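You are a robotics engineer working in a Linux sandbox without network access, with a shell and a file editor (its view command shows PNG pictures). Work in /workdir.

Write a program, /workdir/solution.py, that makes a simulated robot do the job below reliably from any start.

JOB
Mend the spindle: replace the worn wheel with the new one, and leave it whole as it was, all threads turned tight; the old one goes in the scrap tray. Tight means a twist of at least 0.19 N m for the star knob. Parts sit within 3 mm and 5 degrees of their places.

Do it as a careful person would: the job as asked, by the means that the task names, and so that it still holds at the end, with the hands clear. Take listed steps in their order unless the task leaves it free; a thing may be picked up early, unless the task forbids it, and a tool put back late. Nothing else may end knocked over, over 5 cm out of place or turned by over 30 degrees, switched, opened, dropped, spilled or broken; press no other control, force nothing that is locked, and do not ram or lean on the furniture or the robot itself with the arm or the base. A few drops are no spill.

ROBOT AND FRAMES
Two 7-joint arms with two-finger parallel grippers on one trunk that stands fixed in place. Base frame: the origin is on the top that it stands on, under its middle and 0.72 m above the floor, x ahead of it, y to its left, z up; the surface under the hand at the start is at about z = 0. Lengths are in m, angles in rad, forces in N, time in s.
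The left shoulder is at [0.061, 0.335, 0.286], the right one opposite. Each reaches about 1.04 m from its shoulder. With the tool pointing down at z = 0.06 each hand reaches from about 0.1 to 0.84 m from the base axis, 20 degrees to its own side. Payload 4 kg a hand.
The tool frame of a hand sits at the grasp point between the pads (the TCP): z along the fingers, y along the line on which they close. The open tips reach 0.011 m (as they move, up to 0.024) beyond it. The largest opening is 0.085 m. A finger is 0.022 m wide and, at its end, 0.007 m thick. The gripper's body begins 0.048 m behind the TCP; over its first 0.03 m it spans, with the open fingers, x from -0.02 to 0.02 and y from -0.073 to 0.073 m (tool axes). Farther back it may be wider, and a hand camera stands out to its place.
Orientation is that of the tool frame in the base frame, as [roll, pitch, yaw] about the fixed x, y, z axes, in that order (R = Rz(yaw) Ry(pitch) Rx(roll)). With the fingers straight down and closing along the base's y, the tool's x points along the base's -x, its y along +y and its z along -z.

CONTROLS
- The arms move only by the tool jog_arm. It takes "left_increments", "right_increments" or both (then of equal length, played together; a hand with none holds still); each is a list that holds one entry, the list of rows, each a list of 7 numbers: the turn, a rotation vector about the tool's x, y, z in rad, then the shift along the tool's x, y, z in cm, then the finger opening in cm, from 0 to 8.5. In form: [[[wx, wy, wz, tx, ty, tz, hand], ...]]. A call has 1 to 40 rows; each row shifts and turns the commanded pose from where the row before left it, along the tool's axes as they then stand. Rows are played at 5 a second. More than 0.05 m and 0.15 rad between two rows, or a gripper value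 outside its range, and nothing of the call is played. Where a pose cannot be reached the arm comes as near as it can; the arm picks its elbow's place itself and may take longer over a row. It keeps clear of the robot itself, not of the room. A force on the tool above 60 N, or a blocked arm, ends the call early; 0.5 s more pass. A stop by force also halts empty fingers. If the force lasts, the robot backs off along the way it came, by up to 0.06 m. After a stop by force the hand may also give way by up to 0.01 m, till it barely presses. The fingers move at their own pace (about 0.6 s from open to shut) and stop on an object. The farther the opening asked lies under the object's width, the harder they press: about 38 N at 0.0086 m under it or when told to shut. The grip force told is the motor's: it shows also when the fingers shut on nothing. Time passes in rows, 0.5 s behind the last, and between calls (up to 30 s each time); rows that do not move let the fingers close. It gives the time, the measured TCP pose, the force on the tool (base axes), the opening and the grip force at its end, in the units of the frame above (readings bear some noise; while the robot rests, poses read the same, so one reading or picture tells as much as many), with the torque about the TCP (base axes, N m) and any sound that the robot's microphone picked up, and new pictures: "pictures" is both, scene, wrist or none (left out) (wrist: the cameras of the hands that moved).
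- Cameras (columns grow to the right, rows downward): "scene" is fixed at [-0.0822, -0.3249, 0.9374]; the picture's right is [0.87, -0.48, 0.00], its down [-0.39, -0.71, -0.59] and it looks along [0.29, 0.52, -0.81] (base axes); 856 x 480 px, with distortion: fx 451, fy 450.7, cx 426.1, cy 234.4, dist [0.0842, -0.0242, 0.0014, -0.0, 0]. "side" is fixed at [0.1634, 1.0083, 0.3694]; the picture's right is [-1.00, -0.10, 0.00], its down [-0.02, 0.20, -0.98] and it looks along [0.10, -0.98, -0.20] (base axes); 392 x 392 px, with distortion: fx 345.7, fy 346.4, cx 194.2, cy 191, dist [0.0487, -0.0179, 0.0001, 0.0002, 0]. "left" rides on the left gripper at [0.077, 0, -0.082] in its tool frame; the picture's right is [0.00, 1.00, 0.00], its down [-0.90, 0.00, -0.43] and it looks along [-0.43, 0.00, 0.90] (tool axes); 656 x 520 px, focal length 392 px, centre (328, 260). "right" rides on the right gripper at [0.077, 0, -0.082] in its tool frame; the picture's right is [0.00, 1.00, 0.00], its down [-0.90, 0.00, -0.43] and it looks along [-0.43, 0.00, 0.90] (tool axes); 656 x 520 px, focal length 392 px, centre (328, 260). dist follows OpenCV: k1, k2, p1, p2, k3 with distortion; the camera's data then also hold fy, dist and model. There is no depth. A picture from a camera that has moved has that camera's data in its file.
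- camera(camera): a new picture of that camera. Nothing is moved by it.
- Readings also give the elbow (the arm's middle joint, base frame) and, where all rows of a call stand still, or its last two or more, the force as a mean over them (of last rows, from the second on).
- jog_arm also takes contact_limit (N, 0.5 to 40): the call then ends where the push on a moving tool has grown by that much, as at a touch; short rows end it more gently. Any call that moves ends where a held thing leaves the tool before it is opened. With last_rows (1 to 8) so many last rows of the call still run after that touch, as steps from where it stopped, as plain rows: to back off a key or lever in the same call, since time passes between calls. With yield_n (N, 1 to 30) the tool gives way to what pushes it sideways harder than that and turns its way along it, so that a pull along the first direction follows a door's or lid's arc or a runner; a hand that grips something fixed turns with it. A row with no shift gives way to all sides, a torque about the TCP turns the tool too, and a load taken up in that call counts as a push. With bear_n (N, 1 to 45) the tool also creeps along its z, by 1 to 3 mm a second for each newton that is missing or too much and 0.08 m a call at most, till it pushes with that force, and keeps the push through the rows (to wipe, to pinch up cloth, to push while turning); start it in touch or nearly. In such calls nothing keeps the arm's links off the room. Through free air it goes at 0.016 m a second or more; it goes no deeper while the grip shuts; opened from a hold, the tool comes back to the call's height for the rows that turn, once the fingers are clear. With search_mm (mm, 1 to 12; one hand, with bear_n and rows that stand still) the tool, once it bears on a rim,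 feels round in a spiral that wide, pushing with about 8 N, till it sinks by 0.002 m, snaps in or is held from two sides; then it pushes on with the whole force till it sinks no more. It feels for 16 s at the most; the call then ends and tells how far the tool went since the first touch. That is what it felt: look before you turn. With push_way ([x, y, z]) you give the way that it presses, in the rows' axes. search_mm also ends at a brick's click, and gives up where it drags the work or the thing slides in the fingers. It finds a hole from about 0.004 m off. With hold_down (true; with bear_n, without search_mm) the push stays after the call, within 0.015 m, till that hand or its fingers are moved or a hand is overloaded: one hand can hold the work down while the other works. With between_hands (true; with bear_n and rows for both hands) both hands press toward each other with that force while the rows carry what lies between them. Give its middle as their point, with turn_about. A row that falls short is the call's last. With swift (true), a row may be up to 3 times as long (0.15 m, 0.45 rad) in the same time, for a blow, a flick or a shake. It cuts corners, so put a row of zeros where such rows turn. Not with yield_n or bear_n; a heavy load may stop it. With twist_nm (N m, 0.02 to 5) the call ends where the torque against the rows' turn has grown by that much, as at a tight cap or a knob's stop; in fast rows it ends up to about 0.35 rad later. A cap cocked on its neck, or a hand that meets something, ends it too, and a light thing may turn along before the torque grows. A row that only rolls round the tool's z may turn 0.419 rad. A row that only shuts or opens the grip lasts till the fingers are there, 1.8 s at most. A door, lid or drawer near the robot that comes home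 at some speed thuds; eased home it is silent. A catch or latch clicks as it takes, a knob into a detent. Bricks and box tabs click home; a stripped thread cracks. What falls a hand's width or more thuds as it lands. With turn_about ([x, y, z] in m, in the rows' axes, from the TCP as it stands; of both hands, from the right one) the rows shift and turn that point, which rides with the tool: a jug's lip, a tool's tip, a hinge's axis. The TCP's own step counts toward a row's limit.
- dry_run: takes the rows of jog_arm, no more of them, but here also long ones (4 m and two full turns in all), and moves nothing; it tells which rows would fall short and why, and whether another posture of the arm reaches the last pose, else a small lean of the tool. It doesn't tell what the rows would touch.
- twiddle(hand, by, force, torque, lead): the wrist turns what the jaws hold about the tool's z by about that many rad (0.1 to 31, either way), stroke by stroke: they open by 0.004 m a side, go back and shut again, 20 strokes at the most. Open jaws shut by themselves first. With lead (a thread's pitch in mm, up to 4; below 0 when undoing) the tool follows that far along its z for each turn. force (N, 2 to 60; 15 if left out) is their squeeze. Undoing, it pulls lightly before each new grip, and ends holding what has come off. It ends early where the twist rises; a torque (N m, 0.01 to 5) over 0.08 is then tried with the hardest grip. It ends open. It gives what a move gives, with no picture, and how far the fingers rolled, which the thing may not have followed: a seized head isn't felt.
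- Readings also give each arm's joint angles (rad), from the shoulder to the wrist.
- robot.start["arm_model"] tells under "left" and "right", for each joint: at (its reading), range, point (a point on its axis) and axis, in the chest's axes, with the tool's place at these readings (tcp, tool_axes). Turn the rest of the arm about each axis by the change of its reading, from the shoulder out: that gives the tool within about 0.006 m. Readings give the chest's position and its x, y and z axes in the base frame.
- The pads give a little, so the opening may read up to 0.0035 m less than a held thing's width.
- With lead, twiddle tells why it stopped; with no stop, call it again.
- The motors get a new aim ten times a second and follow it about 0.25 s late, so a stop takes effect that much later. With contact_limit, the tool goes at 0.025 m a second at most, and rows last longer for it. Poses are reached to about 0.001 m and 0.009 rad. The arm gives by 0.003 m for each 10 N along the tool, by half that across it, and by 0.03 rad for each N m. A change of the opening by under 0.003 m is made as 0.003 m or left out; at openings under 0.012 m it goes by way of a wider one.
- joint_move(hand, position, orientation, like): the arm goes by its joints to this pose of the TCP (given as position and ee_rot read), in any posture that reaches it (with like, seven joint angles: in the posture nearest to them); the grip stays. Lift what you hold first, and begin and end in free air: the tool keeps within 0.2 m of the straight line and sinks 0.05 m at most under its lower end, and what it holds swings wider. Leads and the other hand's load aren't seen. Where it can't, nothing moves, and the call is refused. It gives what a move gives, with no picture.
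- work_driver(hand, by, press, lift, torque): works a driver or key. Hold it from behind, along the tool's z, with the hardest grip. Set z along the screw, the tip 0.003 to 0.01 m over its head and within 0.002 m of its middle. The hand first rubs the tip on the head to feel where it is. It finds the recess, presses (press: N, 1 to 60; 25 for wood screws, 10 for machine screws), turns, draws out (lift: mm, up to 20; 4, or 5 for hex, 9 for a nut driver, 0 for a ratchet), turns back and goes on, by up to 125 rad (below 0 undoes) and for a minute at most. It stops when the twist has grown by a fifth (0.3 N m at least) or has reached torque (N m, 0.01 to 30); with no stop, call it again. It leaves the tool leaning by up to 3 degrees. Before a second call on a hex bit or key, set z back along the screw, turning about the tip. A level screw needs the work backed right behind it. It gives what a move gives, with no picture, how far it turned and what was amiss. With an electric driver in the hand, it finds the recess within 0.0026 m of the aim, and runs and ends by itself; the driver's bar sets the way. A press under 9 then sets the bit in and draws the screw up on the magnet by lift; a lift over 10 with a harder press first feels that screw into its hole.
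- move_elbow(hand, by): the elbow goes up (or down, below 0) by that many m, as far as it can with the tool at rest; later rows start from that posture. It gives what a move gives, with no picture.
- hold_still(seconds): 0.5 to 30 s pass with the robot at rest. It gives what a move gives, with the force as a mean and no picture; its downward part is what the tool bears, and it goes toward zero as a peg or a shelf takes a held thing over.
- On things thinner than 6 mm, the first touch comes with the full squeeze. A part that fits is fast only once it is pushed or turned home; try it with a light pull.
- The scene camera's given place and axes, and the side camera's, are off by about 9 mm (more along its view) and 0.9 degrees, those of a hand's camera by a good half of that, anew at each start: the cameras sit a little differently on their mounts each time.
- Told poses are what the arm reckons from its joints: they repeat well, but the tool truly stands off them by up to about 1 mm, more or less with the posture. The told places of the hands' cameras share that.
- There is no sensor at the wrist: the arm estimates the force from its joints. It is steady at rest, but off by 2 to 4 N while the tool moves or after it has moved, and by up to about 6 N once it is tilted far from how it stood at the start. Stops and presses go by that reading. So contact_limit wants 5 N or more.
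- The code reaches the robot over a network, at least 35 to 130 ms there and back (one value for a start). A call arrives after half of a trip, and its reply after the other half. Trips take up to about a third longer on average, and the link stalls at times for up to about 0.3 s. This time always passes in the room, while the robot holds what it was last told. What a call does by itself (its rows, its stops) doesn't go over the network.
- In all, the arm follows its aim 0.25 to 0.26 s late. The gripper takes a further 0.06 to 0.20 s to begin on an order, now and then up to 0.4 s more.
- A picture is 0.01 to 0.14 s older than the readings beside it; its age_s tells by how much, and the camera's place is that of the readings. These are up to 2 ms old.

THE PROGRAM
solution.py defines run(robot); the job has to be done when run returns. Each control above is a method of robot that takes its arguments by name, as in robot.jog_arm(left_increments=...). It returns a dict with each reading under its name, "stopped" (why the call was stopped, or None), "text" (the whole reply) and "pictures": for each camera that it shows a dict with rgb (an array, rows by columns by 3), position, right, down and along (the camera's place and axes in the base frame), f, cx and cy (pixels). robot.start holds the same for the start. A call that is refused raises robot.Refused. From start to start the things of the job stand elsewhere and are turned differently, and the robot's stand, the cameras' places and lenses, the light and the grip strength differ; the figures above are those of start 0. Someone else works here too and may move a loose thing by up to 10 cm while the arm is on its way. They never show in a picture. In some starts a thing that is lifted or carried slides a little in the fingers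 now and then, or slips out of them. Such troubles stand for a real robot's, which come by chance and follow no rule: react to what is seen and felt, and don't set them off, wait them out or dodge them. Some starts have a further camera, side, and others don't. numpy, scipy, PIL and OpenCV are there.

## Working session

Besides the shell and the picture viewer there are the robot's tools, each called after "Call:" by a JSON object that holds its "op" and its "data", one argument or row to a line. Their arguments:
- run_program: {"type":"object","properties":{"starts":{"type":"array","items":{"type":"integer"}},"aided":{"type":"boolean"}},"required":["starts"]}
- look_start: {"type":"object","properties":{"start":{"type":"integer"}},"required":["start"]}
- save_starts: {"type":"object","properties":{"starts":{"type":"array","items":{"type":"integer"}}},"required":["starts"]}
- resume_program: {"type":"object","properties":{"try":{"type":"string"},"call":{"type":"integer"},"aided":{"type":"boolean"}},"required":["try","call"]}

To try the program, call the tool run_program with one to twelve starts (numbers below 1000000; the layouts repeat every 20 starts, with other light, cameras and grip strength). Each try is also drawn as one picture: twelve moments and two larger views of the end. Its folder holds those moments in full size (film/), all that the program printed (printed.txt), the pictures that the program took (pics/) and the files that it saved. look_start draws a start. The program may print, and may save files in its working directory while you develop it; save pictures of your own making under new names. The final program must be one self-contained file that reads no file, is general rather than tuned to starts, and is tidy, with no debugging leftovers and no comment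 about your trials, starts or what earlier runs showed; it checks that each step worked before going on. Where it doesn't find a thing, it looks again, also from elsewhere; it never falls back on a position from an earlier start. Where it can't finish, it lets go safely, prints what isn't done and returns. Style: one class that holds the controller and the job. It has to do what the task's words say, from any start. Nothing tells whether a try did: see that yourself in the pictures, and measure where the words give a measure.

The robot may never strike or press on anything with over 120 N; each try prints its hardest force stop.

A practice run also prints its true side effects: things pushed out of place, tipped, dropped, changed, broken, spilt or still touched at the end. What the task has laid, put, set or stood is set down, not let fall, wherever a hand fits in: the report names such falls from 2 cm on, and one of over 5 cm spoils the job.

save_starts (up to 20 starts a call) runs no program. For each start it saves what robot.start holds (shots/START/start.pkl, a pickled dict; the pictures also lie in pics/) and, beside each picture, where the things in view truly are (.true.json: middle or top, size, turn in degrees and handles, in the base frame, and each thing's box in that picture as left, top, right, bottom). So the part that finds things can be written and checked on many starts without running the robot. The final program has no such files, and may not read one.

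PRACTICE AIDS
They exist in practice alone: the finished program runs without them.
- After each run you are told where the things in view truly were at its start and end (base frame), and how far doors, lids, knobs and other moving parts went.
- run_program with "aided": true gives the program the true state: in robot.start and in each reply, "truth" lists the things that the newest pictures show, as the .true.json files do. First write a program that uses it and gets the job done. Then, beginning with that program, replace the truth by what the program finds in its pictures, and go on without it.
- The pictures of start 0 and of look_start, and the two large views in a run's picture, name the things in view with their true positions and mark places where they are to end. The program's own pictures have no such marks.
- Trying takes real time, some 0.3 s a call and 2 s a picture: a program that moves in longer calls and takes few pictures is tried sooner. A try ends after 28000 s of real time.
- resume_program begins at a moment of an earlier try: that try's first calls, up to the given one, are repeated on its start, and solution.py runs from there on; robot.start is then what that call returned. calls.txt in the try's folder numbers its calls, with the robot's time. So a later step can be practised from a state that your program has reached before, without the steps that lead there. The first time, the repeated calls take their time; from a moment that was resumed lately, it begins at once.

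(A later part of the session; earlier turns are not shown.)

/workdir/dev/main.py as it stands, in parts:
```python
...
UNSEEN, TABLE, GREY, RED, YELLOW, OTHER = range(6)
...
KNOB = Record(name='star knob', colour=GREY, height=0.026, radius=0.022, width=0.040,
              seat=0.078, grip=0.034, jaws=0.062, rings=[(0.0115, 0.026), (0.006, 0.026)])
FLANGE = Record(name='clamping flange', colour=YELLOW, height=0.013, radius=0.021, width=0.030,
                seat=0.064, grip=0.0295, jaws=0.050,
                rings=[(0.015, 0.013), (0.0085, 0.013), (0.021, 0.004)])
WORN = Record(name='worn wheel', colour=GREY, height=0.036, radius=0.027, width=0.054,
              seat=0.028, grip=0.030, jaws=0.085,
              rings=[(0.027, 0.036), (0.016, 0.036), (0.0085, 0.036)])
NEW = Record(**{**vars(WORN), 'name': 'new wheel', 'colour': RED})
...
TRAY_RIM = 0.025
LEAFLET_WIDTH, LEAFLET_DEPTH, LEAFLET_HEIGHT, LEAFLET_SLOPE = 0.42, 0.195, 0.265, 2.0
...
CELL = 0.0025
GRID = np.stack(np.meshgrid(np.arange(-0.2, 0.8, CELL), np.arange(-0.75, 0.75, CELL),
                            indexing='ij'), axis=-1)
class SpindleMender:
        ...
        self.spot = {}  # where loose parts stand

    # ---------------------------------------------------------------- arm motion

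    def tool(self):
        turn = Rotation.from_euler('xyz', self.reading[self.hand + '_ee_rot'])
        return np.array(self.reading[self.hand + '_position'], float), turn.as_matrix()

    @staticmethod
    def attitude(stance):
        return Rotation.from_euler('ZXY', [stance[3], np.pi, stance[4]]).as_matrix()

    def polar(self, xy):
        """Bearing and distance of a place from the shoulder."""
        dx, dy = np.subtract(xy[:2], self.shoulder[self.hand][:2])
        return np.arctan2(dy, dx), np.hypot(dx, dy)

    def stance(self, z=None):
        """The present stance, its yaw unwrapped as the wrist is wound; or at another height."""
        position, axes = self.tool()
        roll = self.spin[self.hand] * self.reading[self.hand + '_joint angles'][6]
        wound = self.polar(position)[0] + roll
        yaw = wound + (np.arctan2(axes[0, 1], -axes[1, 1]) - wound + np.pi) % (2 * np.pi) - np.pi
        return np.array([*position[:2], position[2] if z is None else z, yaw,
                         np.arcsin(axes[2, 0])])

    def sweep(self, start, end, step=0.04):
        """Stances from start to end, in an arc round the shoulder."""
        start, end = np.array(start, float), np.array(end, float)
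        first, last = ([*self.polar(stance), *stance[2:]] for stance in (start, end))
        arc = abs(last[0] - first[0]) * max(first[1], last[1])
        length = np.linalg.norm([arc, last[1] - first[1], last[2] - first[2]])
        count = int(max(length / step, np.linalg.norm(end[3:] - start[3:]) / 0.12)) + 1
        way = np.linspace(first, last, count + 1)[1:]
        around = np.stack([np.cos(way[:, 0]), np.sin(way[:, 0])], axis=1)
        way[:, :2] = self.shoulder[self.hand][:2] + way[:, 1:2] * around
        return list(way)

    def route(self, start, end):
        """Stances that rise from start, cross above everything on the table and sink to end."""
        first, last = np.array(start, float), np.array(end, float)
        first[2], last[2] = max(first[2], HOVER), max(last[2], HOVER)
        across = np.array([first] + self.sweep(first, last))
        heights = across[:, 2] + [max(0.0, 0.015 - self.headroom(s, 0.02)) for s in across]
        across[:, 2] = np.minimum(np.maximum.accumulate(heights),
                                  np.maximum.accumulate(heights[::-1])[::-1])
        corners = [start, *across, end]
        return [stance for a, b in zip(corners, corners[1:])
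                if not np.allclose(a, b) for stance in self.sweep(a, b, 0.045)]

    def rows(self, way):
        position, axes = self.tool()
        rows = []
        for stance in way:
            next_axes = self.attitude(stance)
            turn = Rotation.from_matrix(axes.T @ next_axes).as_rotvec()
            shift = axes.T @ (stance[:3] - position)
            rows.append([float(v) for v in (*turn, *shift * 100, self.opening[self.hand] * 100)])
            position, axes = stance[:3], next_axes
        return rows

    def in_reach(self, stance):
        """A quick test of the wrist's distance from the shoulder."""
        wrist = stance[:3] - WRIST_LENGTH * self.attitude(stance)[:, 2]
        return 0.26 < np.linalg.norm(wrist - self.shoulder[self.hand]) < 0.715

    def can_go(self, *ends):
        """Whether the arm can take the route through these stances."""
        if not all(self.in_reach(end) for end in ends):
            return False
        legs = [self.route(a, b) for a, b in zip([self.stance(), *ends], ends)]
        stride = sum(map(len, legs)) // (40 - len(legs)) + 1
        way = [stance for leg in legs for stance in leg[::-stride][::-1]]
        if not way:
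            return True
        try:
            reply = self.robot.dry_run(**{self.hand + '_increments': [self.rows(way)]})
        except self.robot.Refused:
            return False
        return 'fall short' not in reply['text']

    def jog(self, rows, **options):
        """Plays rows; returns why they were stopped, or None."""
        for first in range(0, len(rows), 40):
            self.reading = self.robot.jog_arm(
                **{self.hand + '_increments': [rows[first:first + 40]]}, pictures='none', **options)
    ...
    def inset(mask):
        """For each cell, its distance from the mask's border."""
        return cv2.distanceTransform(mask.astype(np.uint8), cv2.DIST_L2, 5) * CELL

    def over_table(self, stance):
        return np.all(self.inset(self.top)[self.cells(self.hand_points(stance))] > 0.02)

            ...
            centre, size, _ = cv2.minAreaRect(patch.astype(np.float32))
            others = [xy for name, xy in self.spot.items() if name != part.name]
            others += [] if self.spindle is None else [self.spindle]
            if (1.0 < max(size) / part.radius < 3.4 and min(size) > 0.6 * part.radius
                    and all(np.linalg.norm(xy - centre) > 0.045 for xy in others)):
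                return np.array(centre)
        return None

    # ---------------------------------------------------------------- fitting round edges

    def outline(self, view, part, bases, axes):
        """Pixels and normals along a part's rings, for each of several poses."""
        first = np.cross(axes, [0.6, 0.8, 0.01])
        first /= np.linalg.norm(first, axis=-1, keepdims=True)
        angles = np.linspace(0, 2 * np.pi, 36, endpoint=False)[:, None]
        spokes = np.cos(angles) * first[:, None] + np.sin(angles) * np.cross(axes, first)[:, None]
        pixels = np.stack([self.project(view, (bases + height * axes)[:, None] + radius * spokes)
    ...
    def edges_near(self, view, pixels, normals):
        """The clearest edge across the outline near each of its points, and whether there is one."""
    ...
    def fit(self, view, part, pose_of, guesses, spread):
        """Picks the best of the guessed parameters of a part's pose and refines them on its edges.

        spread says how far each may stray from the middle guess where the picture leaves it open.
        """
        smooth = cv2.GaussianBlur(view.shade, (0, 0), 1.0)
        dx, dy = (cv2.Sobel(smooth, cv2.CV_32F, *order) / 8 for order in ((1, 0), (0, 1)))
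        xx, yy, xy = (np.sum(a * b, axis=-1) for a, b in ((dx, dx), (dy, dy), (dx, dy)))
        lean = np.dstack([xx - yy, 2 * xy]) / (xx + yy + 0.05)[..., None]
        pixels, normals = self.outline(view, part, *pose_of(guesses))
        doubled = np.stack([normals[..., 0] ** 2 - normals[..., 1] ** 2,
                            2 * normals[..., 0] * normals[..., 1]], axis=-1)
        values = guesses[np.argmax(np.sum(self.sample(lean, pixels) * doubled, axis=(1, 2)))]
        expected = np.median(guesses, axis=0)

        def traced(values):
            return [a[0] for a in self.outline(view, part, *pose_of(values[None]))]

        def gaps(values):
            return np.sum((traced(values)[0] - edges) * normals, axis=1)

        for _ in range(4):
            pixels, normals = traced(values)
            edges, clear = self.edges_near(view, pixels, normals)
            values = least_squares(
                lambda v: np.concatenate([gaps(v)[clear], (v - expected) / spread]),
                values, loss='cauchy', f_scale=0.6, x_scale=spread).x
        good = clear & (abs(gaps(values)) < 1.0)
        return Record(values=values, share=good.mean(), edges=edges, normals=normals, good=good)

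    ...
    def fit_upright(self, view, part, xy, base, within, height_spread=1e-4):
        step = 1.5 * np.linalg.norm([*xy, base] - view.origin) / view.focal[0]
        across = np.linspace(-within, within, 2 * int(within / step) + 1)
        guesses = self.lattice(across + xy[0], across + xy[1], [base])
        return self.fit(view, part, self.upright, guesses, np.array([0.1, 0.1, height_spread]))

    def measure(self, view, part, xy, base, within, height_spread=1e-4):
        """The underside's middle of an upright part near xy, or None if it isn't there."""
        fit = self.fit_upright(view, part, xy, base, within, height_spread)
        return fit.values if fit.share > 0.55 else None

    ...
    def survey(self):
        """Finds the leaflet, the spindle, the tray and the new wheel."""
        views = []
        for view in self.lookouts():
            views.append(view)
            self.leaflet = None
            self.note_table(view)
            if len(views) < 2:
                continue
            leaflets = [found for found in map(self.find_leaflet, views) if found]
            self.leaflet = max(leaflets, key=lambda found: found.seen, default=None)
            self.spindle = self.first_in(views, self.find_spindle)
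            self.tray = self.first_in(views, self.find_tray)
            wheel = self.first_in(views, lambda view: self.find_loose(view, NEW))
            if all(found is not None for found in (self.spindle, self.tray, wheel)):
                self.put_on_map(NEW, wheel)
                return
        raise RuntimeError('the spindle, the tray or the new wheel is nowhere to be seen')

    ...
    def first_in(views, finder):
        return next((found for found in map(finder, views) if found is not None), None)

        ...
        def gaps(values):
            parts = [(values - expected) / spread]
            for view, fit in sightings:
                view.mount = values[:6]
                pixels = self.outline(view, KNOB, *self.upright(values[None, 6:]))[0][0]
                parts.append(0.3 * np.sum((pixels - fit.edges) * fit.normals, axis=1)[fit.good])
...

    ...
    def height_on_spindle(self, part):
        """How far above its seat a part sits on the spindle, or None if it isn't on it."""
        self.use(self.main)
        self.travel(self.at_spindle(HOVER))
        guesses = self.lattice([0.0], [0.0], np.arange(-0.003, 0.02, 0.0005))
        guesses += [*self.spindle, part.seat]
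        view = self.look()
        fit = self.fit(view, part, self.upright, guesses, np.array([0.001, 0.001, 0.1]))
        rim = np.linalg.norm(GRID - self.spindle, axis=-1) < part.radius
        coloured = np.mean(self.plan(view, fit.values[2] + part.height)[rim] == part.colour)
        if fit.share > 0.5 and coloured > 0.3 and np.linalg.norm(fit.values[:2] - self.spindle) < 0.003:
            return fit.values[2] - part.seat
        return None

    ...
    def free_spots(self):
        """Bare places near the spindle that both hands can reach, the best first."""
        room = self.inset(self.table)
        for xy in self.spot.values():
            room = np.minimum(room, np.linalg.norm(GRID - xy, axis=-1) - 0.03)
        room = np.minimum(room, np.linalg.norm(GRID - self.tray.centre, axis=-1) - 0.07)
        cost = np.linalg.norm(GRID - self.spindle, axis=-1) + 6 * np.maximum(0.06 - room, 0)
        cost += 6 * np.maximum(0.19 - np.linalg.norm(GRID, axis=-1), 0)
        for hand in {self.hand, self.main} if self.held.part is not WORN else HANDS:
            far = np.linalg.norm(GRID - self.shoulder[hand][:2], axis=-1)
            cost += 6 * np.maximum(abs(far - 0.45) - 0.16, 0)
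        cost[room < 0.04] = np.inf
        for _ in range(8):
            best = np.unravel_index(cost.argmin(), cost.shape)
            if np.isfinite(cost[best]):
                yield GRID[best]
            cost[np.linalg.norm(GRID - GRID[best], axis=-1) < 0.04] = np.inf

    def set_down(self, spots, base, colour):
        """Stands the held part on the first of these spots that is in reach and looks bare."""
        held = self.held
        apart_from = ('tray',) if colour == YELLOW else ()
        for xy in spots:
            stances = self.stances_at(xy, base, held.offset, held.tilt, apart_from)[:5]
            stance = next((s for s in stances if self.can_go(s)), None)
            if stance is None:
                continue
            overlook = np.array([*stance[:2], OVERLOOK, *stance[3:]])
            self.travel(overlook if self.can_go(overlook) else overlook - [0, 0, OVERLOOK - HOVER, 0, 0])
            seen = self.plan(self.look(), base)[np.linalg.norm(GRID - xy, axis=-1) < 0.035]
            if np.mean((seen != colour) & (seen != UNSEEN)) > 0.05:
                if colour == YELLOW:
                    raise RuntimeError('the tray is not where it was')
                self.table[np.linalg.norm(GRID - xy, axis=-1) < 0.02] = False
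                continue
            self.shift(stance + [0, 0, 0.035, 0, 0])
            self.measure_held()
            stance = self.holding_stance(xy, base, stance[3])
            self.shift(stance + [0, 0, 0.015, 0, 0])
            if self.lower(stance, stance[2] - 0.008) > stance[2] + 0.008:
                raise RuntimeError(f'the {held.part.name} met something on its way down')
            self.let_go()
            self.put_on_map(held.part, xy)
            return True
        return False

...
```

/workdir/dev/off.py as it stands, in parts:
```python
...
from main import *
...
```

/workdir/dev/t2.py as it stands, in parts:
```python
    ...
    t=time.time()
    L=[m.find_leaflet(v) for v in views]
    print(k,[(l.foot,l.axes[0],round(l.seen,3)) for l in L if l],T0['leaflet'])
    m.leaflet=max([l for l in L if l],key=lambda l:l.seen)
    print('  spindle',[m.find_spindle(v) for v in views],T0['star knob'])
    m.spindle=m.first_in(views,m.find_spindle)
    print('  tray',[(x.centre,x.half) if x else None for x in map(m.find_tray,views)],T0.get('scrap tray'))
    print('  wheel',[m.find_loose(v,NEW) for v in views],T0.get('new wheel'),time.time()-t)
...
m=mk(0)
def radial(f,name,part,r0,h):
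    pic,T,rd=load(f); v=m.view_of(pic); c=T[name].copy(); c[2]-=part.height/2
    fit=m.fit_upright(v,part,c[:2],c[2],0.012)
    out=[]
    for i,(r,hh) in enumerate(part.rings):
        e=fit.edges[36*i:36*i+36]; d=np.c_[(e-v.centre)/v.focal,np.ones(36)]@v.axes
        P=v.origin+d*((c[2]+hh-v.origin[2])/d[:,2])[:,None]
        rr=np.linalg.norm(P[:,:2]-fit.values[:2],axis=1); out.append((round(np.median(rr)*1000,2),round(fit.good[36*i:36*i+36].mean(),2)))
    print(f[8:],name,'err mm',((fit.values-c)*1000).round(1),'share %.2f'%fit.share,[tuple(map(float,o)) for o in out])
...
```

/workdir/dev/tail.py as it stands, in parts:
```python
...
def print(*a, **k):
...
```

```bash
cd /workdir/dev && python3 - <<'E'
s=open('main.py').read()
a=s.index("    @staticmethod\n    def patches("); b=s.index("    # ---------------------------------------------------------------- fitting round edges")
s=s[:a]+'''    @staticmethod
    def patches(mask, trim=3):
        """The connected patches of a mask, the largest first."""
        mask = cv2.morphologyEx(mask.astype(np.uint8), cv2.MORPH_OPEN, np.ones((trim, trim)))
        count, labels, stats, _ = cv2.connectedComponentsWithStats(mask)
        order = sorted(range(1, count), key=lambda k: -stats[k, cv2.CC_STAT_AREA])
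        return [labels == k for k in order[:15]]

    def islands(self, view, z, colour, grounds=(TABLE,)):
        """The boxes round the patches of one colour that lie on such ground."""
        plan = self.plan(view, z)
        for patch in self.patches((plan == colour) & self.top):
            shore = (self.inset(~patch) > 0.008) & (self.inset(~patch) < 0.018)
            if np.mean(np.isin(plan[shore], grounds)) > 0.35:
                centre, size, angle = cv2.minAreaRect(GRID[patch].astype(np.float32))
                axes = Rotation.from_euler('z', angle, degrees=True).as_matrix()[:2, :2].T
                yield Record(centre=np.array(centre), axes=axes, half=np.array(size) / 2)

    def note_table(self, view):
        """Adds the bare table that a view shows to the map of the top."""
        for patch in self.patches(self.plan(view, 0.0) == TABLE, 5):
            if patch.sum() * CELL ** 2 > 0.01:
                self.table |= patch
        outline = cv2.convexHull(np.argwhere(self.table | self.top)[:, ::-1].astype(np.int32))
        self.top = cv2.fillConvexPoly(np.zeros(self.top.shape, np.uint8), outline, 1) > 0

    def find_spindle(self, view):
        """The spindle stands on a grey plate, with the knob's bright ring over the brass flange."""
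        for box in self.islands(view, 0.01, GREY):
            if 0.04 < min(box.half) and max(box.half) < 0.11:
                found = self.measure(view, KNOB, box.centre, KNOB.seat, 0.04)
                if found is not None and np.any(
                        self.plan(view, FLANGE.seat)[self.around(found, 0.03)] == YELLOW):
                    return found[:2]
        return None

    def find_leaflet(self, views):
        """The leaflet is the large grey patch; it leans back from the edge facing the spindle."""
        grey = np.any([self.plan(view, 0.0) == GREY for view in views], axis=0)
        patches = self.patches(grey & (self.inset(self.top) > 0.03) & ~self.table
                               & ~self.around(self.spindle, 0.09))
        if not patches or patches[0].sum() * CELL ** 2 < 0.015:
            return None
        points = GRID[patches[0]]
        corners = cv2.approxPolyDP(cv2.convexHull(points.astype(np.float32)), 0.008, True)[:, 0]
        edges = []
        for a, b in zip(corners, np.roll(corners, -1, axis=0)):
            length = np.linalg.norm(b - a)
            aside = (b - a) / length
            back = np.array([aside[1], -aside[0]])
            back *= np.sign(back @ (points.mean(axis=0) - a))
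            facing = back @ (a - self.spindle) / np.linalg.norm((a + b) / 2 - self.spindle)
            edges.append((facing * length, Record(foot=(a + b) / 2, axes=np.array([back, aside]),
                                                  half=max(length / 2, LEAFLET_WIDTH - length / 2))))
        return max(edges, key=lambda edge: edge[0])[1]

    def find_tray(self, view):
        return next((box for box in self.islands(view, TRAY_RIM, YELLOW)
                     if 0.05 < min(box.half) < 0.067 and 0.06 < max(box.half) < 0.077), None)

    def find_loose(self, view, part):
        """The place of a part that lies somewhere on the table or in the tray, or None."""
        others = [xy for name, xy in self.spot.items() if name != part.name] + [self.spindle]
        for box in self.islands(view, part.height / 2, part.colour, (TABLE, YELLOW)):
            if (0.5 < max(box.half) / part.radius < 1.7 and min(box.half) > 0.3 * part.radius
                    and all(np.linalg.norm(xy - box.centre) > 0.045 for xy in others)):
                return box.centre
        return None

'''+s[b:]
s=s.replace('''    def over_table(self, stance):''','''    @staticmethod
    def around(xy, radius):
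        return np.linalg.norm(GRID - xy[:2], axis=-1) < radius

    def over_table(self, stance):''')
s=s.replace("rim = np.linalg.norm(GRID - self.spindle, axis=-1) < part.radius","rim = self.around(self.spindle, part.radius)")
s=s.replace("[np.linalg.norm(GRID - xy, axis=-1) < 0.035]","[self.around(xy, 0.035)]").replace("self.table[np.linalg.norm(GRID - xy, axis=-1) < 0.02]","self.table[self.around(xy, 0.02)]").replace("cost[np.linalg.norm(GRID - GRID[best], axis=-1) < 0.04]","cost[self.around(GRID[best], 0.04)]")
s=s.replace('''            if len(views) < 2:
                continue
            leaflets = [found for found in map(self.find_leaflet, views) if found]
            self.leaflet = max(leaflets, key=lambda found: found.seen, default=None)
            self.spindle = self.first_in(views, self.find_spindle)
''','''            self.spindle = self.first_in(views, self.find_spindle)
            if len(views) < 2 or self.spindle is None:
                continue
            self.leaflet = self.find_leaflet(views)
''').replace("if all(found is not None for found in (self.spindle, self.tray, wheel)):","if self.tray and wheel is not None:")
s=s.replace('''        for _ in range(4):
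            pixels, normals = traced(values)
            edges, clear = self.edges_near(view, pixels, normals)
            values = least_squares(
                lambda v: np.concatenate([gaps(v)[clear], (v - expected) / spread]),
                values, loss='cauchy', f_scale=0.6, x_scale=spread).x
''','''        for slack in (3.0, 2.0, 1.0, 0.7, 0.7):
            pixels, normals = traced(values)
            edges, clear = self.edges_near(view, pixels, normals)
            weights = clear / np.hypot(1, gaps(values) / slack)
            values = least_squares(lambda v: np.r_[weights * gaps(v), (v - expected) / spread],
                                   values, x_scale=spread).x
''')
s=s.replace('''    def measure(self, view, part, xy, base, within, height_spread=1e-4):
        """The underside's middle of an upright part near xy, or None if it isn't there."""
        fit = self.fit_upright(view, part, xy, base, within, height_spread)
''','''    def measure(self, view, part, xy, base, within):
        """The underside's middle of an upright part near xy, or None if it isn't there."""
        fit = self.fit_upright(view, part, xy, base, within, 1e-4 if view.mount.any() else 0.003)
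''')
s=s.replace("rings=[(0.0115, 0.026), (0.006, 0.026)]","rings=[(0.012, 0.026), (0.0061, 0.026)]").replace("(0.0085, 0.013)","(0.0083, 0.013)").replace("[(0.027, 0.036), (0.016, 0.036), (0.0085, 0.036)]","[(0.0267, 0.036), (0.0167, 0.036), (0.0084, 0.036)]")
open('main.py','w').write(s)
s=open('t2.py').read()
s=s.replace('''    L=[m.find_leaflet(v) for v in views]
    print(k,[(l.foot,l.axes[0],round(l.seen,3)) for l in L if l],T0['leaflet'])
    m.leaflet=max([l for l in L if l],key=lambda l:l.seen)
''','').replace('''m.find_spindle)
''','''m.find_spindle); l=m.leaflet=m.find_leaflet(views[:2]); print(k,l.foot,l.axes[0],l.half,T0['leaflet'])
''').replace("c[2],0.012)","c[2],0.012,0.003)").replace("(c[2]+hh-","(fit.values[2]+hh-")
open('t2.py','w').write(s)
E
python3 t2.py 2>&1 | sed 's/array//g;s/np.float64//g' | cut -c1-200 | grep -v tray
```

```text
  spindle [([ 0.2392, -0.168 ]), ([ 0.2353, -0.1603]), ([ 0.2394, -0.1679])] [ 0.228 -0.168  0.091]
1 [ 0.3738 -0.1238] [0.6254 0.7803] 0.21014139 [ 0.421 -0.048  0.133]
  wheel [([ 0.1408, -0.0241]), ([ 0.1238, -0.0175]), ([ 0.1418, -0.0241])] [ 0.117 -0.02   0.018] 1.1822783946990967
  spindle [([0.184 , 0.0776]), ([0.1837, 0.076 ]), ([0.1833, 0.077 ])] [0.193 0.07  0.091]
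2 [0.3875 0.0138] [0.9705 0.2411] 0.21263179 [0.49  0.023 0.133]
  wheel [None, ([0.14  , 0.3787]), None] [0.155 0.366 0.018] 1.2210357189178467
  spindle [([0.2335, 0.0167]), ([0.2406, 0.0201]), ([0.2329, 0.0166])] [0.243 0.02  0.091]
18 [0.4387 0.025 ] [ 0.9735 -0.2286] 0.25051087 [0.548 0.049 0.133]
  wheel [([0.0955, 0.0378]), ([0.105, 0.04 ]), ([0.1087, 0.0375])] [0.108 0.04  0.018] 1.200831413269043
  spindle [([ 0.1866, -0.0347]), ([ 0.1973, -0.0324]), ([ 0.1847, -0.0344])] [ 0.193 -0.03   0.091]
19 [ 0.4062 -0.0062] [0.9994 0.0335] 0.23364516 [ 0.503 -0.022  0.133]
  wheel [([0.0525, 0.2237]), ([0.0669, 0.2156]), None] [0.063 0.222 0.018] 1.1763536930084229
002_start0/a1.pkl star knob err mm [ 3.1 -0.8  2. ] share 0.97 [(12.09, 1.0), (6.09, 0.94)]
002_start0/a2.pkl star knob err mm [ 3.8 -1.1  1.3] share 0.94 [(11.98, 1.0), (6.19, 0.89)]
002_start0/a3.pkl star knob err mm [ 4.  -1.2  0.8] share 1.00 [(11.96, 1.0), (6.22, 1.0)]
002_start0/a4.pkl star knob err mm [3.3 1.7 1. ] share 1.00 [(12.03, 1.0), (6.07, 1.0)]
004_start0/c2.pkl star knob err mm [ 4.2 -0.8  1.6] share 1.00 [(11.99, 1.0), (6.18, 1.0)]
004_start0/c0.pkl star knob err mm [ 4.7 -1.4  0.7] share 1.00 [(11.95, 1.0), (6.24, 1.0)]
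004_start0/c4.pkl clamping flange err mm [ 4.3 -1.   0.2] share 0.72 [(15.05, 0.58), (8.27, 0.72), (20.92, 0.86)]
005_start0/f2.pkl clamping flange err mm [ 5.  -0.8 -0.9] share 0.92 [(14.9, 0.97), (8.38, 1.0), (20.88, 0.78)]
006_start0/g5.pkl clamping flange err mm [ 5.9  1.1 -0.8] share 0.69 [(14.83, 0.86), (8.55, 0.78), (20.96, 0.44)]
006_start0/g6.pkl clamping flange err mm [3.8 1.3 0.2] share 0.79 [(15.08, 0.64), (8.28, 0.81), (20.89, 0.92)]
005_start0/f4.pkl worn wheel err mm [ 4.7 -1.  -0.6] share 0.70 [(26.33, 0.61), (16.92, 0.83), (8.54, 0.67)]
005_start0/f6.pkl worn wheel err mm [ 5.8 -0.8  0.1] share 0.67 [(26.49, 0.44), (16.83, 0.72), (8.62, 0.83)]
005_start0/f8.pkl worn wheel err mm [ 3.8 -0.5  0.7] share 0.90 [(26.69, 0.69), (16.7, 1.0), (8.42, 1.0)]
006_start0/g1.pkl new wheel err mm [4.  2.9 0.1] share 0.69 [(26.38, 0.53), (17.03, 0.53), (8.53, 1.0)]
006_start0/g3.pkl new wheel err mm [ 5.2  1.3 -0.5] share 0.59 [(26.32, 0.33), (16.84, 0.69), (8.61, 0.75)]
006_start0/g4.pkl new wheel err mm [ 5.1  0.7 -1.1] share 0.79 [(26.42, 0.89), (17.03, 0.75), (8.45, 0.72)]
011_start4/l0.pkl new wheel err mm [-4.3  0.2 -2.7] share 0.75 [(26.33, 0.42), (16.84, 0.83), (8.54, 1.0)]
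011_start24/l0.pkl new wheel err mm [ 1.9 -0.1 -5.3] share 0.81 [(26.4, 0.69), (16.87, 0.75), (8.55, 1.0)]
011_start32/c0.pkl new wheel err mm [-9.3 -2.  -2.6] share 0.60 [(26.19, 0.11), (16.74, 0.69), (8.47, 1.0)]
```

```bash
cd /workdir/dev && sed -i 's/rings=\[(0.012, 0.026), (0.0061, 0.026)\]/rings=[(0.012, 0.026), (0.00615, 0.026)]/; s/\[(0.015, 0.013), (0.0083, 0.013), (0.021, 0.004)\]/[(0.0149, 0.013), (0.0084, 0.013), (0.0209, 0.004)]/; s/\[(0.0267, 0.036), (0.0167, 0.036), (0.0084, 0.036)\]/[(0.0265, 0.036), (0.0169, 0.036), (0.0085, 0.036)]/' main.py && grep -n "0.0169\|0.0149\|0.00615" main.py | wc -l && cat main.py tail.py > ../solution.py
```

```text
3
```

Call:
{"op": "run_program", "data": {
  "starts": [0,1,3,19],
  "aided": true
}}

```text
start 0: the program ran to its end; ended at 563 s after 315 calls; force stops 0; side effects: none; picture: runs/012_start0/film.png
truly, at the start (base frame, m): spacer ring middle [0.193, 0.07, 0.024], turned -90.0 degrees; new wheel middle [0.154, 0.23, 0.018], turned 78.0 degrees; clamping flange middle [0.193, 0.07, 0.071], turned -90.0 degrees; star knob middle [0.193, 0.07, 0.091], turned -90.0 degrees; worn wheel middle [0.193, 0.07, 0.046], turned -90.0 degrees; scrap tray top [0.218, -0.15, 0.004], turned -90.0 degrees; leaflet middle [0.515, 0.013, 0.133], turned -94.0 degrees; scrap tray middle [0.218, -0.15, 0.013], turned -90.0 degrees
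truly, at the end (base frame, m): spacer ring middle [0.193, 0.07, 0.024], turned -90.0 degrees; new wheel middle [0.238, 0.201, 0.018], turned 68.0 degrees; clamping flange middle [0.3, -0.02, 0.007], turned -76.0 degrees; star knob middle [0.31, 0.072, 0.013], turned -140.0 degrees; worn wheel middle [0.227, -0.13, 0.022], turned -111.0 degrees; scrap tray top [0.218, -0.15, 0.004], turned -90.0 degrees; leaflet middle [0.515, 0.013, 0.133], turned -94.0 degrees; scrap tray middle [0.218, -0.15, 0.013], turned -90.0 degrees
Stopped: the new wheel could not be got to the spindle. Not done: new wheel to the spindle, clamping flange to the spindle, star knob to the spindle

start 1: the program ran to its end; ended at 1733 s after 416 calls; force stops 0; side effects: none; picture: runs/012_start1/film.png
truly, at the start (base frame, m): spacer ring middle [0.228, -0.168, 0.024], turned -45.0 degrees; new wheel middle [0.117, -0.02, 0.018], turned 62.0 degrees; clamping flange middle [0.228, -0.168, 0.071], turned -45.0 degrees; star knob middle [0.228, -0.168, 0.091], turned -45.0 degrees; worn wheel middle [0.228, -0.168, 0.046], turned -45.0 degrees; scrap tray top [0.402, -0.305, 0.004], turned -45.0 degrees; leaflet middle [0.421, -0.048, 0.133], turned -39.0 degrees; scrap tray middle [0.402, -0.305, 0.013], turned -45.0 degrees
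truly, at the end (base frame, m): spacer ring middle [0.228, -0.168, 0.024], turned -45.0 degrees; new wheel middle [0.117, -0.02, 0.018], turned 62.0 degrees; clamping flange middle [0.228, -0.168, 0.071], turned -45.0 degrees; star knob middle [0.228, -0.168, 0.101], turned -48.0 degrees; worn wheel middle [0.228, -0.168, 0.046], turned -45.0 degrees; scrap tray top [0.402, -0.305, 0.004], turned -45.0 degrees; leaflet middle [0.421, -0.048, 0.133], turned -39.0 degrees; scrap tray middle [0.402, -0.305, 0.013], turned -45.0 degrees
star knob: the star knob does not come off
star knob: the star knob does not come off
star knob: the star knob does not come off
star knob: the star knob does not come off
star knob: the star knob does not come off
star knob: the star knob does not come off
star knob: the star knob does not come off
star knob: the star knob does not come off
Stopped: the star knob could not be got to the table. Not done: star knob to the table, clamping flange to the table, worn wheel to the tray, new wheel to the spindle, clamping flange to the spindle, star knob to the spindle

start 3: the program ran to its end; ended at 1206 s after 359 calls; force stops 0; side effects: none; picture: runs/012_start3/film.png
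truly, at the start (base frame, m): spacer ring middle [0.243, -0.03, 0.024], turned -90.0 degrees; new wheel middle [0.236, 0.179, 0.018], turned -80.0 degrees; clamping flange middle [0.243, -0.03, 0.071], turned -90.0 degrees; star knob middle [0.243, -0.03, 0.091], turned -90.0 degrees; worn wheel middle [0.243, -0.03, 0.046], turned -90.0 degrees; scrap tray top [0.268, -0.25, 0.004], turned -90.0 degrees; scrap tray middle [0.268, -0.25, 0.013], turned -90.0 degrees; leaflet middle [0.536, 0.041, 0.133], turned -99.0 degrees
truly, at the end (base frame, m): spacer ring middle [0.243, -0.03, 0.024], turned -90.0 degrees; new wheel middle [0.272, 0.104, 0.018], turned -68.0 degrees; clamping flange middle [0.342, -0.126, 0.007], turned -119.0 degrees; star knob middle [0.355, -0.033, 0.013], turned 157.0 degrees; worn wheel middle [0.265, -0.241, 0.022], turned -79.0 degrees; scrap tray top [0.268, -0.251, 0.004], turned -90.0 degrees; leaflet middle [0.536, 0.041, 0.133], turned -99.0 degrees; scrap tray middle [0.268, -0.251, 0.013], turned -90.0 degrees
star knob: the star knob does not come off
star knob: the star knob does not come off
new wheel: the new wheel caught on the shaft
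Stopped: the new wheel could not be got to the spindle. Not done: new wheel to the spindle, clamping flange to the spindle, star knob to the spindle

start 19: the program ran to its end; ended at 417 s after 432 calls; force stops 0; side effects: ws wheel is still touched; picture: runs/012_start19/film.png
truly, at the start (base frame, m): spacer ring middle [0.193, -0.03, 0.024], turned -90.0 degrees; new wheel middle [0.063, 0.222, 0.018], turned -42.0 degrees; clamping flange middle [0.193, -0.03, 0.071], turned -90.0 degrees; star knob middle [0.193, -0.03, 0.091], turned -90.0 degrees; worn wheel middle [0.193, -0.03, 0.046], turned -90.0 degrees; scrap tray top [0.218, -0.25, 0.004], turned -90.0 degrees; leaflet middle [0.503, -0.022, 0.133], turned -87.0 degrees; scrap tray middle [0.218, -0.25, 0.013], turned -90.0 degrees
truly, at the end (base frame, m): spacer ring middle [0.193, -0.03, 0.024], turned -90.0 degrees; new wheel middle [0.062, 0.222, 0.086], turned -42.0 degrees; clamping flange middle [0.224, 0.094, 0.007], turned -129.0 degrees; star knob middle [0.292, -0.029, 0.013], turned -20.0 degrees; worn wheel middle [0.206, -0.254, 0.022], turned -91.0 degrees; scrap tray top [0.214, -0.25, 0.004], turned -90.0 degrees
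new wheel: the right hand stopped on its way: no reach
new wheel: there is no place to set the new wheel down
new wheel: there is no place to set the new wheel down
new wheel: there is no place to set the new wheel down
new wheel: there is no place to set the new wheel down
new wheel: there is no place to set the new wheel down
new wheel: there is no place to set the new wheel down
new wheel: there is no place to set the new wheel down
Stopped: the new wheel could not be got to the spindle. Not done: new wheel to the spindle, clamping flange to the spindle, star knob to the spindle
```

```bash
cd /workdir && for k in 0 1 3 19; do echo "== $k"; grep -E "^(CAL|HELD|PRINT|<is_at|<height|END)|MOVED|REFUSED" runs/012_start$k/log.txt | sed "s/'part': //;s/'offset': //;s/'grip_tilt'.*//;s/array//g" | cut -c1-150 | uniq | head -32; done
```

```text
== 0
CAL right [ 0.0002 -0.0018  0.0015  0.001  -0.0033 -0.0009] spindle [0.1938 0.0696] true (([0.193, 0.07 , 0.091]), 0, -90.0)
   !!MOVED star knob (([0.193, 0.07 , 0.101]), 0, -94.0) -> (([0.193, 0.069, 0.106]), 0, 126.0)
HELD {'star knob', '[-0.0063  0.      0.0419]', 'tilt': '0.059587025925099894', 
<is_at star knob = True
HELD {'clamping flange', '[-0.      0.      0.0295]', 'tilt': '0.0', 
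<is_at clamping flange = True
HELD {'worn wheel', '[-0.    0.    0.03]', 'tilt': '0.0', 
<is_at worn wheel = True
HELD {'new wheel', '[-0.    0.    0.03]', 'tilt': '0.0', 
<is_at new wheel = False
HELD {'new wheel', '[-0.    0.    0.03]', 'tilt': '0.0', 
<is_at new wheel = False
HELD {'new wheel', '[-0.    0.    0.03]', 'tilt': '0.0', 
<is_at new wheel = False
HELD {'new wheel', '[-0.    0.    0.03]', 'tilt': '0.0', 
<is_at new wheel = False
HELD {'new wheel', '[-0.    0.    0.03]', 'tilt': '0.0', 
<is_at new wheel = False
HELD {'new wheel', '[-0.    0.    0.03]', 'tilt': '0.0', 
<is_at new wheel = False
HELD {'new wheel', '[-0.    0.    0.03]', 'tilt': '0.0', 
<is_at new wheel = False
HELD {'new wheel', '[-0.    0.    0.03]', 'tilt': '0.0', 
<is_at new wheel = False
PRINT Stopped: the new wheel could not be got to the spindle. Not done: new wheel to the spindle, clamping flange to the spindle, star knob to the spi
END t 562.8 calls 315 {'spacer ring': (([0.193, 0.07 , 0.024]), 0, -90.0), 'new wheel': (([0.238, 0.201, 0.018]), 0, 68.0), 'clamping flange': (([ 0.3
== 1
CAL left [ 0.0077 -0.0062 -0.003  -0.0003 -0.0016 -0.0082] spindle [ 0.2289 -0.1679] true (([ 0.228, -0.168,  0.091]), 0, -45.0)
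PRINT star knob: the star knob does not come off
<height_on_spindle star knob = 0.010238502305935052
<is_at star knob = False
PRINT star knob: the star knob does not come off
<height_on_spindle star knob = 0.009937443348653763
<is_at star knob = False
PRINT star knob: the star knob does not come off
<height_on_spindle star knob = 0.010350170583405927
<is_at star knob = False
PRINT star knob: the star knob does not come off
<height_on_spindle star knob = 0.010110118354148809
<is_at star knob = False
PRINT star knob: the star knob does not come off
<height_on_spindle star knob = 0.010248452056495924
<is_at star knob = False
PRINT star knob: the star knob does not come off
<height_on_spindle star knob = 0.010314595307480384
<is_at star knob = False
PRINT star knob: the star knob does not come off
<height_on_spindle star knob = 0.00990417626590355
<is_at star knob = False
PRINT star knob: the star knob does not come off
PRINT Stopped: the star knob could not be got to the table. Not done: star knob to the table, clamping flange to the table, worn wheel to the tray, ne
END t 1732.7 calls 416 {'spacer ring': (([ 0.228, -0.168,  0.024]), 0, -45.0), 'new wheel': (([ 0.117, -0.02 ,  0.018]), 0, 62.0), 'clamping flange': 
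== 3
CAL left [-0.0024  0.0022  0.0048  0.0068 -0.0001 -0.0086] spindle [ 0.2429 -0.0316] true (([ 0.243, -0.03 ,  0.091]), 0, -90.0)
PRINT star knob: the star knob does not come off
<height_on_spindle star knob = 0.009888153292091528
<is_at star knob = False
PRINT star knob: the star knob does not come off
<height_on_spindle star knob = 0.009645633488188213
<is_at star knob = False
   !!MOVED star knob (([ 0.243, -0.03 ,  0.1  ]), 0, -167.0) -> (([ 0.243, -0.03 ,  0.105]), 0, -27.0)
HELD {'star knob', '[-0.0029  0.      0.0336]', 'tilt': '0.035338953123838675', 
<is_at star knob = True
HELD {'clamping flange', '[-0.0026  0.      0.0312]', 'tilt': '0.030022488658596847', 
<is_at clamping flange = True
HELD {'worn wheel', '[-0.0016  0.      0.0317]', 'tilt': '-0.007188296769499572', 
<is_at worn wheel = True
HELD {'new wheel', '[-0.    0.    0.03]', 'tilt': '0.0', 
<is_at new wheel = False
HELD {'new wheel', '[-0.0008  0.      0.0313]', 'tilt': '-0.008057092005247188', 
<height_on_spindle new wheel = -0.00240315976376038
<is_at new wheel = False
HELD {'new wheel', '[-0.0007  0.      0.0313]', 'tilt': '-0.011223191432919251', 
<height_on_spindle new wheel = -0.0026144147323854637
<is_at new wheel = False
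HELD {'new wheel', '[-0.0012  0.      0.0328]', 'tilt': '-0.004453434796648854', 
PRINT new wheel: the new wheel caught on the shaft
HELD {'new wheel', '[-0.0004  0.      0.0312]', 'tilt': '0.04736576025077113', 
<height_on_spindle new wheel = -0.002367330014261638
<is_at new wheel = False
HELD {'new wheel', '[-0.0018  0.      0.0309]', 'tilt': '-0.024429328836519652', 
<height_on_spindle new wheel = -0.0025702661523264517
<is_at new wheel = False
HELD {'new wheel', '[-0.      0.      0.0315]', 'tilt': '-0.012809970989618441', 
<height_on_spindle new wheel = -0.0027750439833405458
== 19
CAL left [ 0.0001  0.0031  0.0007  0.0016 -0.0014 -0.005 ] spindle [ 0.1925 -0.0302] true (([ 0.193, -0.03 ,  0.091]), 0, -90.0)
HELD {'star knob', '[0.0027 0.     0.0358]', 'tilt': '-0.032986631397529616', 
<is_at star knob = True
HELD {'clamping flange', '[-0.0027  0.      0.0332]', 'tilt': '0.04511627266974102', 
<is_at clamping flange = True
HELD {'worn wheel', '[-0.    0.    0.03]', 'tilt': '0.0', 
   !!MOVED worn wheel (([ 0.21 , -0.254,  0.022]), 0, -91.0) -> (([ 0.206, -0.254,  0.022]), 0, -91.0)
   !!MOVED scrap tray (([ 0.218, -0.25 ,  0.013]), 0, -90.0) -> (([ 0.214, -0.25 ,  0.013]), 0, -90.0)
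<is_at worn wheel = True
PRINT new wheel: the right hand stopped on its way: no reach
PRINT new wheel: there is no place to set the new wheel down
PRINT Stopped: the new wheel could not be got to the spindle. Not done: new wheel to the spindle, clamping flange to the spindle, star knob to the spi
END t 417.1 calls 432 {'spacer ring': (([ 0.193, -0.03 ,  0.024]), 0, -90.0), 'new wheel': (([0.062, 0.222, 0.086]), 0, -42.0), 'clamping flange': (([
```

```bash
cd /workdir && grep -E "twid" runs/012_start1/log.txt | head -14 | cut -c1-420 | sed 's/q=\[[^]]*\]//' ; echo; grep -E "twid" runs/012_start0/log.txt | cut -c1-330 | sed 's/F=\[[^]]*\]//'
```

```text
  #39 t=94 twid l p=[ 0.2289 -0.1678  0.1144] w=0.0608 F=[-0.9, -1.5, 0.2] Tz=0.14  ['fingers rolled: -6.283', 'strokes: 3']
  #43 t=134 twid l p=[ 0.2293 -0.1685  0.1168] w=0.0608 F=[-0.6, -1.0, -0.6] Tz=0.04  ['fingers rolled: -6.283', 'strokes: 3']
  #47 t=174 twid l p=[ 0.2289 -0.1672  0.1184] w=0.0608 F=[0.5, -1.2, -2.0] Tz=-0.01  ['fingers rolled: -6.283', 'strokes: 3']
  #51 t=214 twid l p=[ 0.2291 -0.1682  0.1218] w=0.0608 F=[0.1, -1.3, 0.0] Tz=0.03  ['fingers rolled: -6.283', 'strokes: 3']
  #55 t=254 twid l p=[ 0.229  -0.1676  0.1242] w=0.0608 F=[-0.6, -2.1, -1.1] Tz=-0.07  ['fingers rolled: -6.283', 'strokes: 3']
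  #59 t=294 twid l p=[ 0.2294 -0.1682  0.1263] w=0.0608 F=[0.5, -0.8, -0.6] Tz=-0.07  ['fingers rolled: -6.283', 'strokes: 3']
  #63 t=320 twid l p=[ 0.2289 -0.1679  0.1248] w=0.0603 F=[0.0, -1.6, -1.8] Tz=-0.08  ['fingers rolled: -0.646', 'strokes: 2', 'stopped: the twist at the wrist rose to the torque asked for']
  #64 t=337 twid l p=[ 0.2293 -0.168   0.125 ] w=0.0603 F=[1.0, 0.7, -1.9] Tz=0.02  ['fingers rolled: -0.925', 'strokes: 2', 'stopped: the twist at the wrist rose to the torque asked for']
  #68 t=356 twid l p=[ 0.2299 -0.1681  0.1258] w=0.0603 F=[-1.0, -0.6, -1.1] Tz=0.04  ['fingers rolled: -0.995', 'strokes: 2', 'stopped: the twist at the wrist rose to the torque asked for']
  #72 t=375 twid l p=[ 0.2287 -0.168   0.1253] w=0.0603 F=[-2.1, 0.0, -1.4] Tz=0.0  ['fingers rolled: -0.925', 'strokes: 2', 'stopped: the twist at the wrist rose to the torque asked for']
  #88 t=403 twid l p=[ 0.2293 -0.1685  0.1117] w=0.0601 F=[-1.4, -1.5, -1.0] Tz=0.0  ['fingers rolled: -0.454', 'strokes: 2', 'stopped: the twist at the wrist rose to the torque asked for']
  #92 t=421 twid l p=[ 0.2289 -0.1677  0.1121] w=0.0592 F=[-1.3, 0.2, -1.1] Tz=-0.12  ['fingers rolled: -0.541', 'strokes: 2', 'stopped: the twist at the wrist rose to the torque asked for']
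  #93 t=435 twid l p=[ 0.2289 -0.1683  0.112 ] w=0.0596 F=[-0.4, -0.1, -1.5] Tz=0.06  ['fingers rolled: -0.175', 'strokes: 2', 'stopped: the twist at the wrist rose to the torque asked for']
  #95 t=451 twid l p=[ 0.2288 -0.1685  0.1121] w=0.0592 F=[-0.6, -0.5, -0.4] Tz=-0.01  ['fingers rolled: -0.454', 'strokes: 2', 'stopped: the twist at the wrist rose to the torque asked for']

  #38 t=84 twid r p=[0.1932 0.0703 0.1143] w=0.06  Tz=0.08 q=[ 0.6  0.8 -1.1  1.9  0.8  1.   2.4] ['fingers rolled: -6.283', 'strokes: 3']
  #40 t=122 twid r p=[0.1933 0.0699 0.1165] w=0.0588  Tz=0.05 q=[ 0.6  0.8 -1.1  1.8  0.8  1.   2.4] ['fingers rolled: -6.283', 'strokes: 3']
  #43 t=162 twid r p=[0.1932 0.0699 0.118 ] w=0.0595  Tz=0.19 q=[ 0.6  0.8 -1.1  1.8  0.8  1.1  2.4] ['fingers rolled: -6.283', 'strokes: 3']
  #45 t=200 twid r p=[0.1929 0.07   0.1203] w=0.0588  Tz=0.07 q=[ 0.6  0.8 -1.1  1.8  0.8  1.1  2.4] ['fingers rolled: -6.283', 'strokes: 3']
  #49 t=240 twid r p=[0.1934 0.0704 0.1223] w=0.0588  Tz=-0.02 q=[ 0.6  0.8 -1.1  1.8  0.8  1.1  2.4] ['fingers rolled: -6.283', 'strokes: 3']
  #53 t=281 twid r p=[0.1931 0.0705 0.1237] w=0.0588  Tz=0.08 q=[ 0.6  0.8 -1.1  1.8  0.8  1.1  2.4] ['fingers rolled: -6.283', 'strokes: 3']
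  #57 t=303 twid r p=[0.1931 0.0689 0.1295] w=0.0396  Tz=0.01 q=[ 0.5  0.9 -1.3  1.8  0.9  1.2  3. ] ['fingers rolled: -3.84', 'strokes: 2', 'stopped: it has come off its thread and is still held']
```

```bash
cd /workdir && for k in 3 19; do echo == $k; grep -E "twid" runs/012_start$k/log.txt | sed 's/F=\[[^]]*\]//;s/the twist at the wrist rose to the torque asked for/TWIST/;s/fingers rolled//;s/strokes/str/' | cut -c1-170 | awk 'NR<=9 || /come off/'; done; grep -A7 "come off its" runs/012_start0/log.txt | cut -c1-200 | tail -7; grep -n "twiddle" runs/012_start1/calls.txt | sed -n 6,8p | cut -c1-250; grep -E "^<fit" runs/012_start0/log.txt | cut -c1-90 | head -24
```

```text
== 3
  #39 t=94 twid l p=[ 0.2428 -0.0309  0.1142] w=0.0609  Tz=-0.03 q=[ 1.5  0.5  0.5  2.  -0.4  0.8 -2.8] [': -6.283', 'str: 3']
  #43 t=134 twid l p=[ 0.2428 -0.0308  0.1165] w=0.0609  Tz=0.14 q=[ 1.5  0.5  0.5  1.9 -0.4  0.8 -2.8] [': -6.283', 'str: 3']
  #47 t=174 twid l p=[ 0.243  -0.0311  0.1182] w=0.0609  Tz=0.16 q=[ 1.5  0.5  0.5  1.9 -0.4  0.8 -2.8] [': -6.283', 'str: 3']
  #51 t=213 twid l p=[ 0.243  -0.0309  0.1197] w=0.0609  Tz=0.15 q=[ 1.5  0.5  0.5  1.9 -0.4  0.8 -2.8] [': -6.283', 'str: 3']
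  #55 t=252 twid l p=[ 0.2428 -0.0308  0.1219] w=0.0609  Tz=-0.02 q=[ 1.5  0.5  0.5  1.9 -0.3  0.8 -2.8] [': -6.283', 'str: 3']
  #57 t=291 twid l p=[ 0.2429 -0.031   0.1242] w=0.0609  Tz=0.0 q=[ 1.5  0.5  0.5  1.9 -0.3  0.8 -2.8] [': -6.283', 'str: 3']
  #61 t=337 twid l p=[ 0.2428 -0.0312  0.1265] w=0.0609  Tz=0.13 q=[ 1.   0.5 -0.1  1.9  0.1  0.8 -0.7] [': -3.491', 'str: 4', 'stopped: it turns too hard, or the strokes
  #65 t=374 twid l p=[ 0.2429 -0.0309  0.1281] w=0.0609  Tz=0.0 q=[ 1.2  0.5  0.2  1.9 -0.1  0.8 -1.6] [': -4.102', 'str: 4', 'stopped: it turns too hard, or the strokes 
  #69 t=408 twid l p=[ 0.2422 -0.0315  0.1306] w=0.0609  Tz=0.15 q=[ 1.2  0.5  0.1  1.9 -0.1  0.8 -1.6] [': -3.054', 'str: 4', 'stopped: TWIST']
  #149 t=957 twid l p=[ 0.2431 -0.0316  0.1226] w=0.0403  Tz=0.16 q=[ 1.7  0.6  0.9  1.9 -0.6  0.9 -3. ] [': -2.443', 'str: 2', 'stopped: it has come off its thread and i
== 19
  #39 t=94 twid l p=[ 0.1923 -0.0297  0.1139] w=0.0603  Tz=-0.09 q=[ 1.6  0.5  0.5  2.  -0.3  0.7 -2.8] [': -6.283', 'str: 3']
  #43 t=134 twid l p=[ 0.1924 -0.0301  0.1151] w=0.0603  Tz=0.0 q=[ 1.6  0.5  0.5  2.  -0.3  0.7 -2.8] [': -6.283', 'str: 3']
  #44 t=171 twid l p=[ 0.1927 -0.0297  0.1171] w=0.0601  Tz=0.05 q=[ 1.6  0.5  0.5  2.  -0.4  0.7 -2.8] [': -6.283', 'str: 3']
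  #48 t=211 twid l p=[ 0.1928 -0.0306  0.1189] w=0.0601  Tz=0.06 q=[ 1.6  0.5  0.5  2.  -0.3  0.7 -2.8] [': -6.283', 'str: 3']
  #52 t=251 twid l p=[ 0.1923 -0.0302  0.1218] w=0.0601  Tz=-0.02 q=[ 1.6  0.5  0.5  2.  -0.3  0.8 -2.8] [': -6.283', 'str: 3']
  #53 t=289 twid l p=[ 0.1926 -0.0299  0.1238] w=0.0601  Tz=0.05 q=[ 1.6  0.5  0.5  2.  -0.3  0.8 -2.8] [': -6.283', 'str: 3']
  #57 t=311 twid l p=[ 0.1922 -0.0297  0.1285] w=0.0395  Tz=-0.08 q=[ 1.7  0.5  0.7  2.  -0.4  0.8 -3. ] [': -3.491', 'str: 2', 'stopped: it has come off its thread and i
  #58 t=304 jog_ r p=[0.1937 0.0686 0.15  ] w=0.0396 F=[-1.6, -0.1, 1.2] Tz=0.01 q=[ 0.5  0.9 -1.3  1.8  0.9  1.2  3. ] inhand=[-0.5  0.5 24. ] tilt=0 
>set_down . 0.0 1
  #61 t=313 jog_ r p=[0.3051 0.0707 0.2204] w=0.0396 F=[0.8, 0.0, 1.2] Tz=0.23 q=[ 0.9  0.5 -0.2  1.5  0.1  1.1 -0.7] inhand=[-0.9 -0.7 23.4] tilt=0 
  #63 t=315 jog_ r p=[0.3039 0.0698 0.0698] w=0.0396 F=[-0.8, 0.5, 0.8] Tz=0.03 q=[ 0.9  0.7 -0.2  1.7  0.2  0.7 -0.7] inhand=[-0.7 -0.5 23.8] tilt=0 
<fit star knob = fit [-0.0063  0.0419  0.0596] share 0.67
<measure_held = True
HELD {'part': 'star knob', 'offset': '[-0.0063  0.      0.0419]', 'tilt': '0.059587025925099894', 'grip_tilt': '0.0'}
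59:59 293.9 s twiddle
63:63 320.4 s twiddle
64:64 337.0 s twiddle
<fit star knob = fit [0.1959 0.0687 0.08  ] share 0.93
<fit star knob = fit [0.1959 0.0687 0.08  ] share 0.93
<fit star knob = fit [0.1922 0.067  0.0795] share 1.00
<fit star knob = fit [0.1907 0.0713 0.0785] share 1.00
<fit star knob = fit [0.1907 0.0714 0.0783] share 1.00
<fit star knob = fit [0.1966 0.068  0.079 ] share 1.00
<fit star knob = fit [0.1968 0.0679 0.0786] share 1.00
<fit star knob = fit [0.1923 0.0667 0.0788] share 1.00
<fit star knob = fit [-0.0063  0.0419  0.0596] share 0.67
<fit star knob = fit [0.3109 0.0716 0.    ] share 1.00
<fit clamping flange = fit [-0.0043  0.0324  0.0443] share 0.38
<fit clamping flange = fit [-0.0038  0.0321  0.0228] share 0.42
<fit clamping flange = fit [ 0.3007 -0.0194 -0.    ] share 0.85
<fit worn wheel = fit [-0.0073  0.0353  0.0507] share 0.38
<fit worn wheel = fit [-0.0073  0.0353  0.0507] share 0.38
<fit worn wheel = fit [ 0.2279 -0.13    0.004 ] share 0.94
<fit new wheel = fit [ 0.1551  0.2305 -0.    ] share 0.96
<fit new wheel = fit [ 0.1553  0.2296 -0.0001] share 0.81
<fit new wheel = fit [-0.0028  0.0328  0.0124] share 0.31
<fit new wheel = fit [-0.0028  0.0328  0.0124] share 0.31
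<fit new wheel = fit [-0.0044  0.0334  0.0298] share 0.39
<fit new wheel = fit [ 0.0011  0.0297 -0.0204] share 0.30
<fit new wheel = fit [ 0.239   0.2008 -0.    ] share 0.96
<fit new wheel = fit [ 0.2391  0.2002 -0.0001] share 0.80
```

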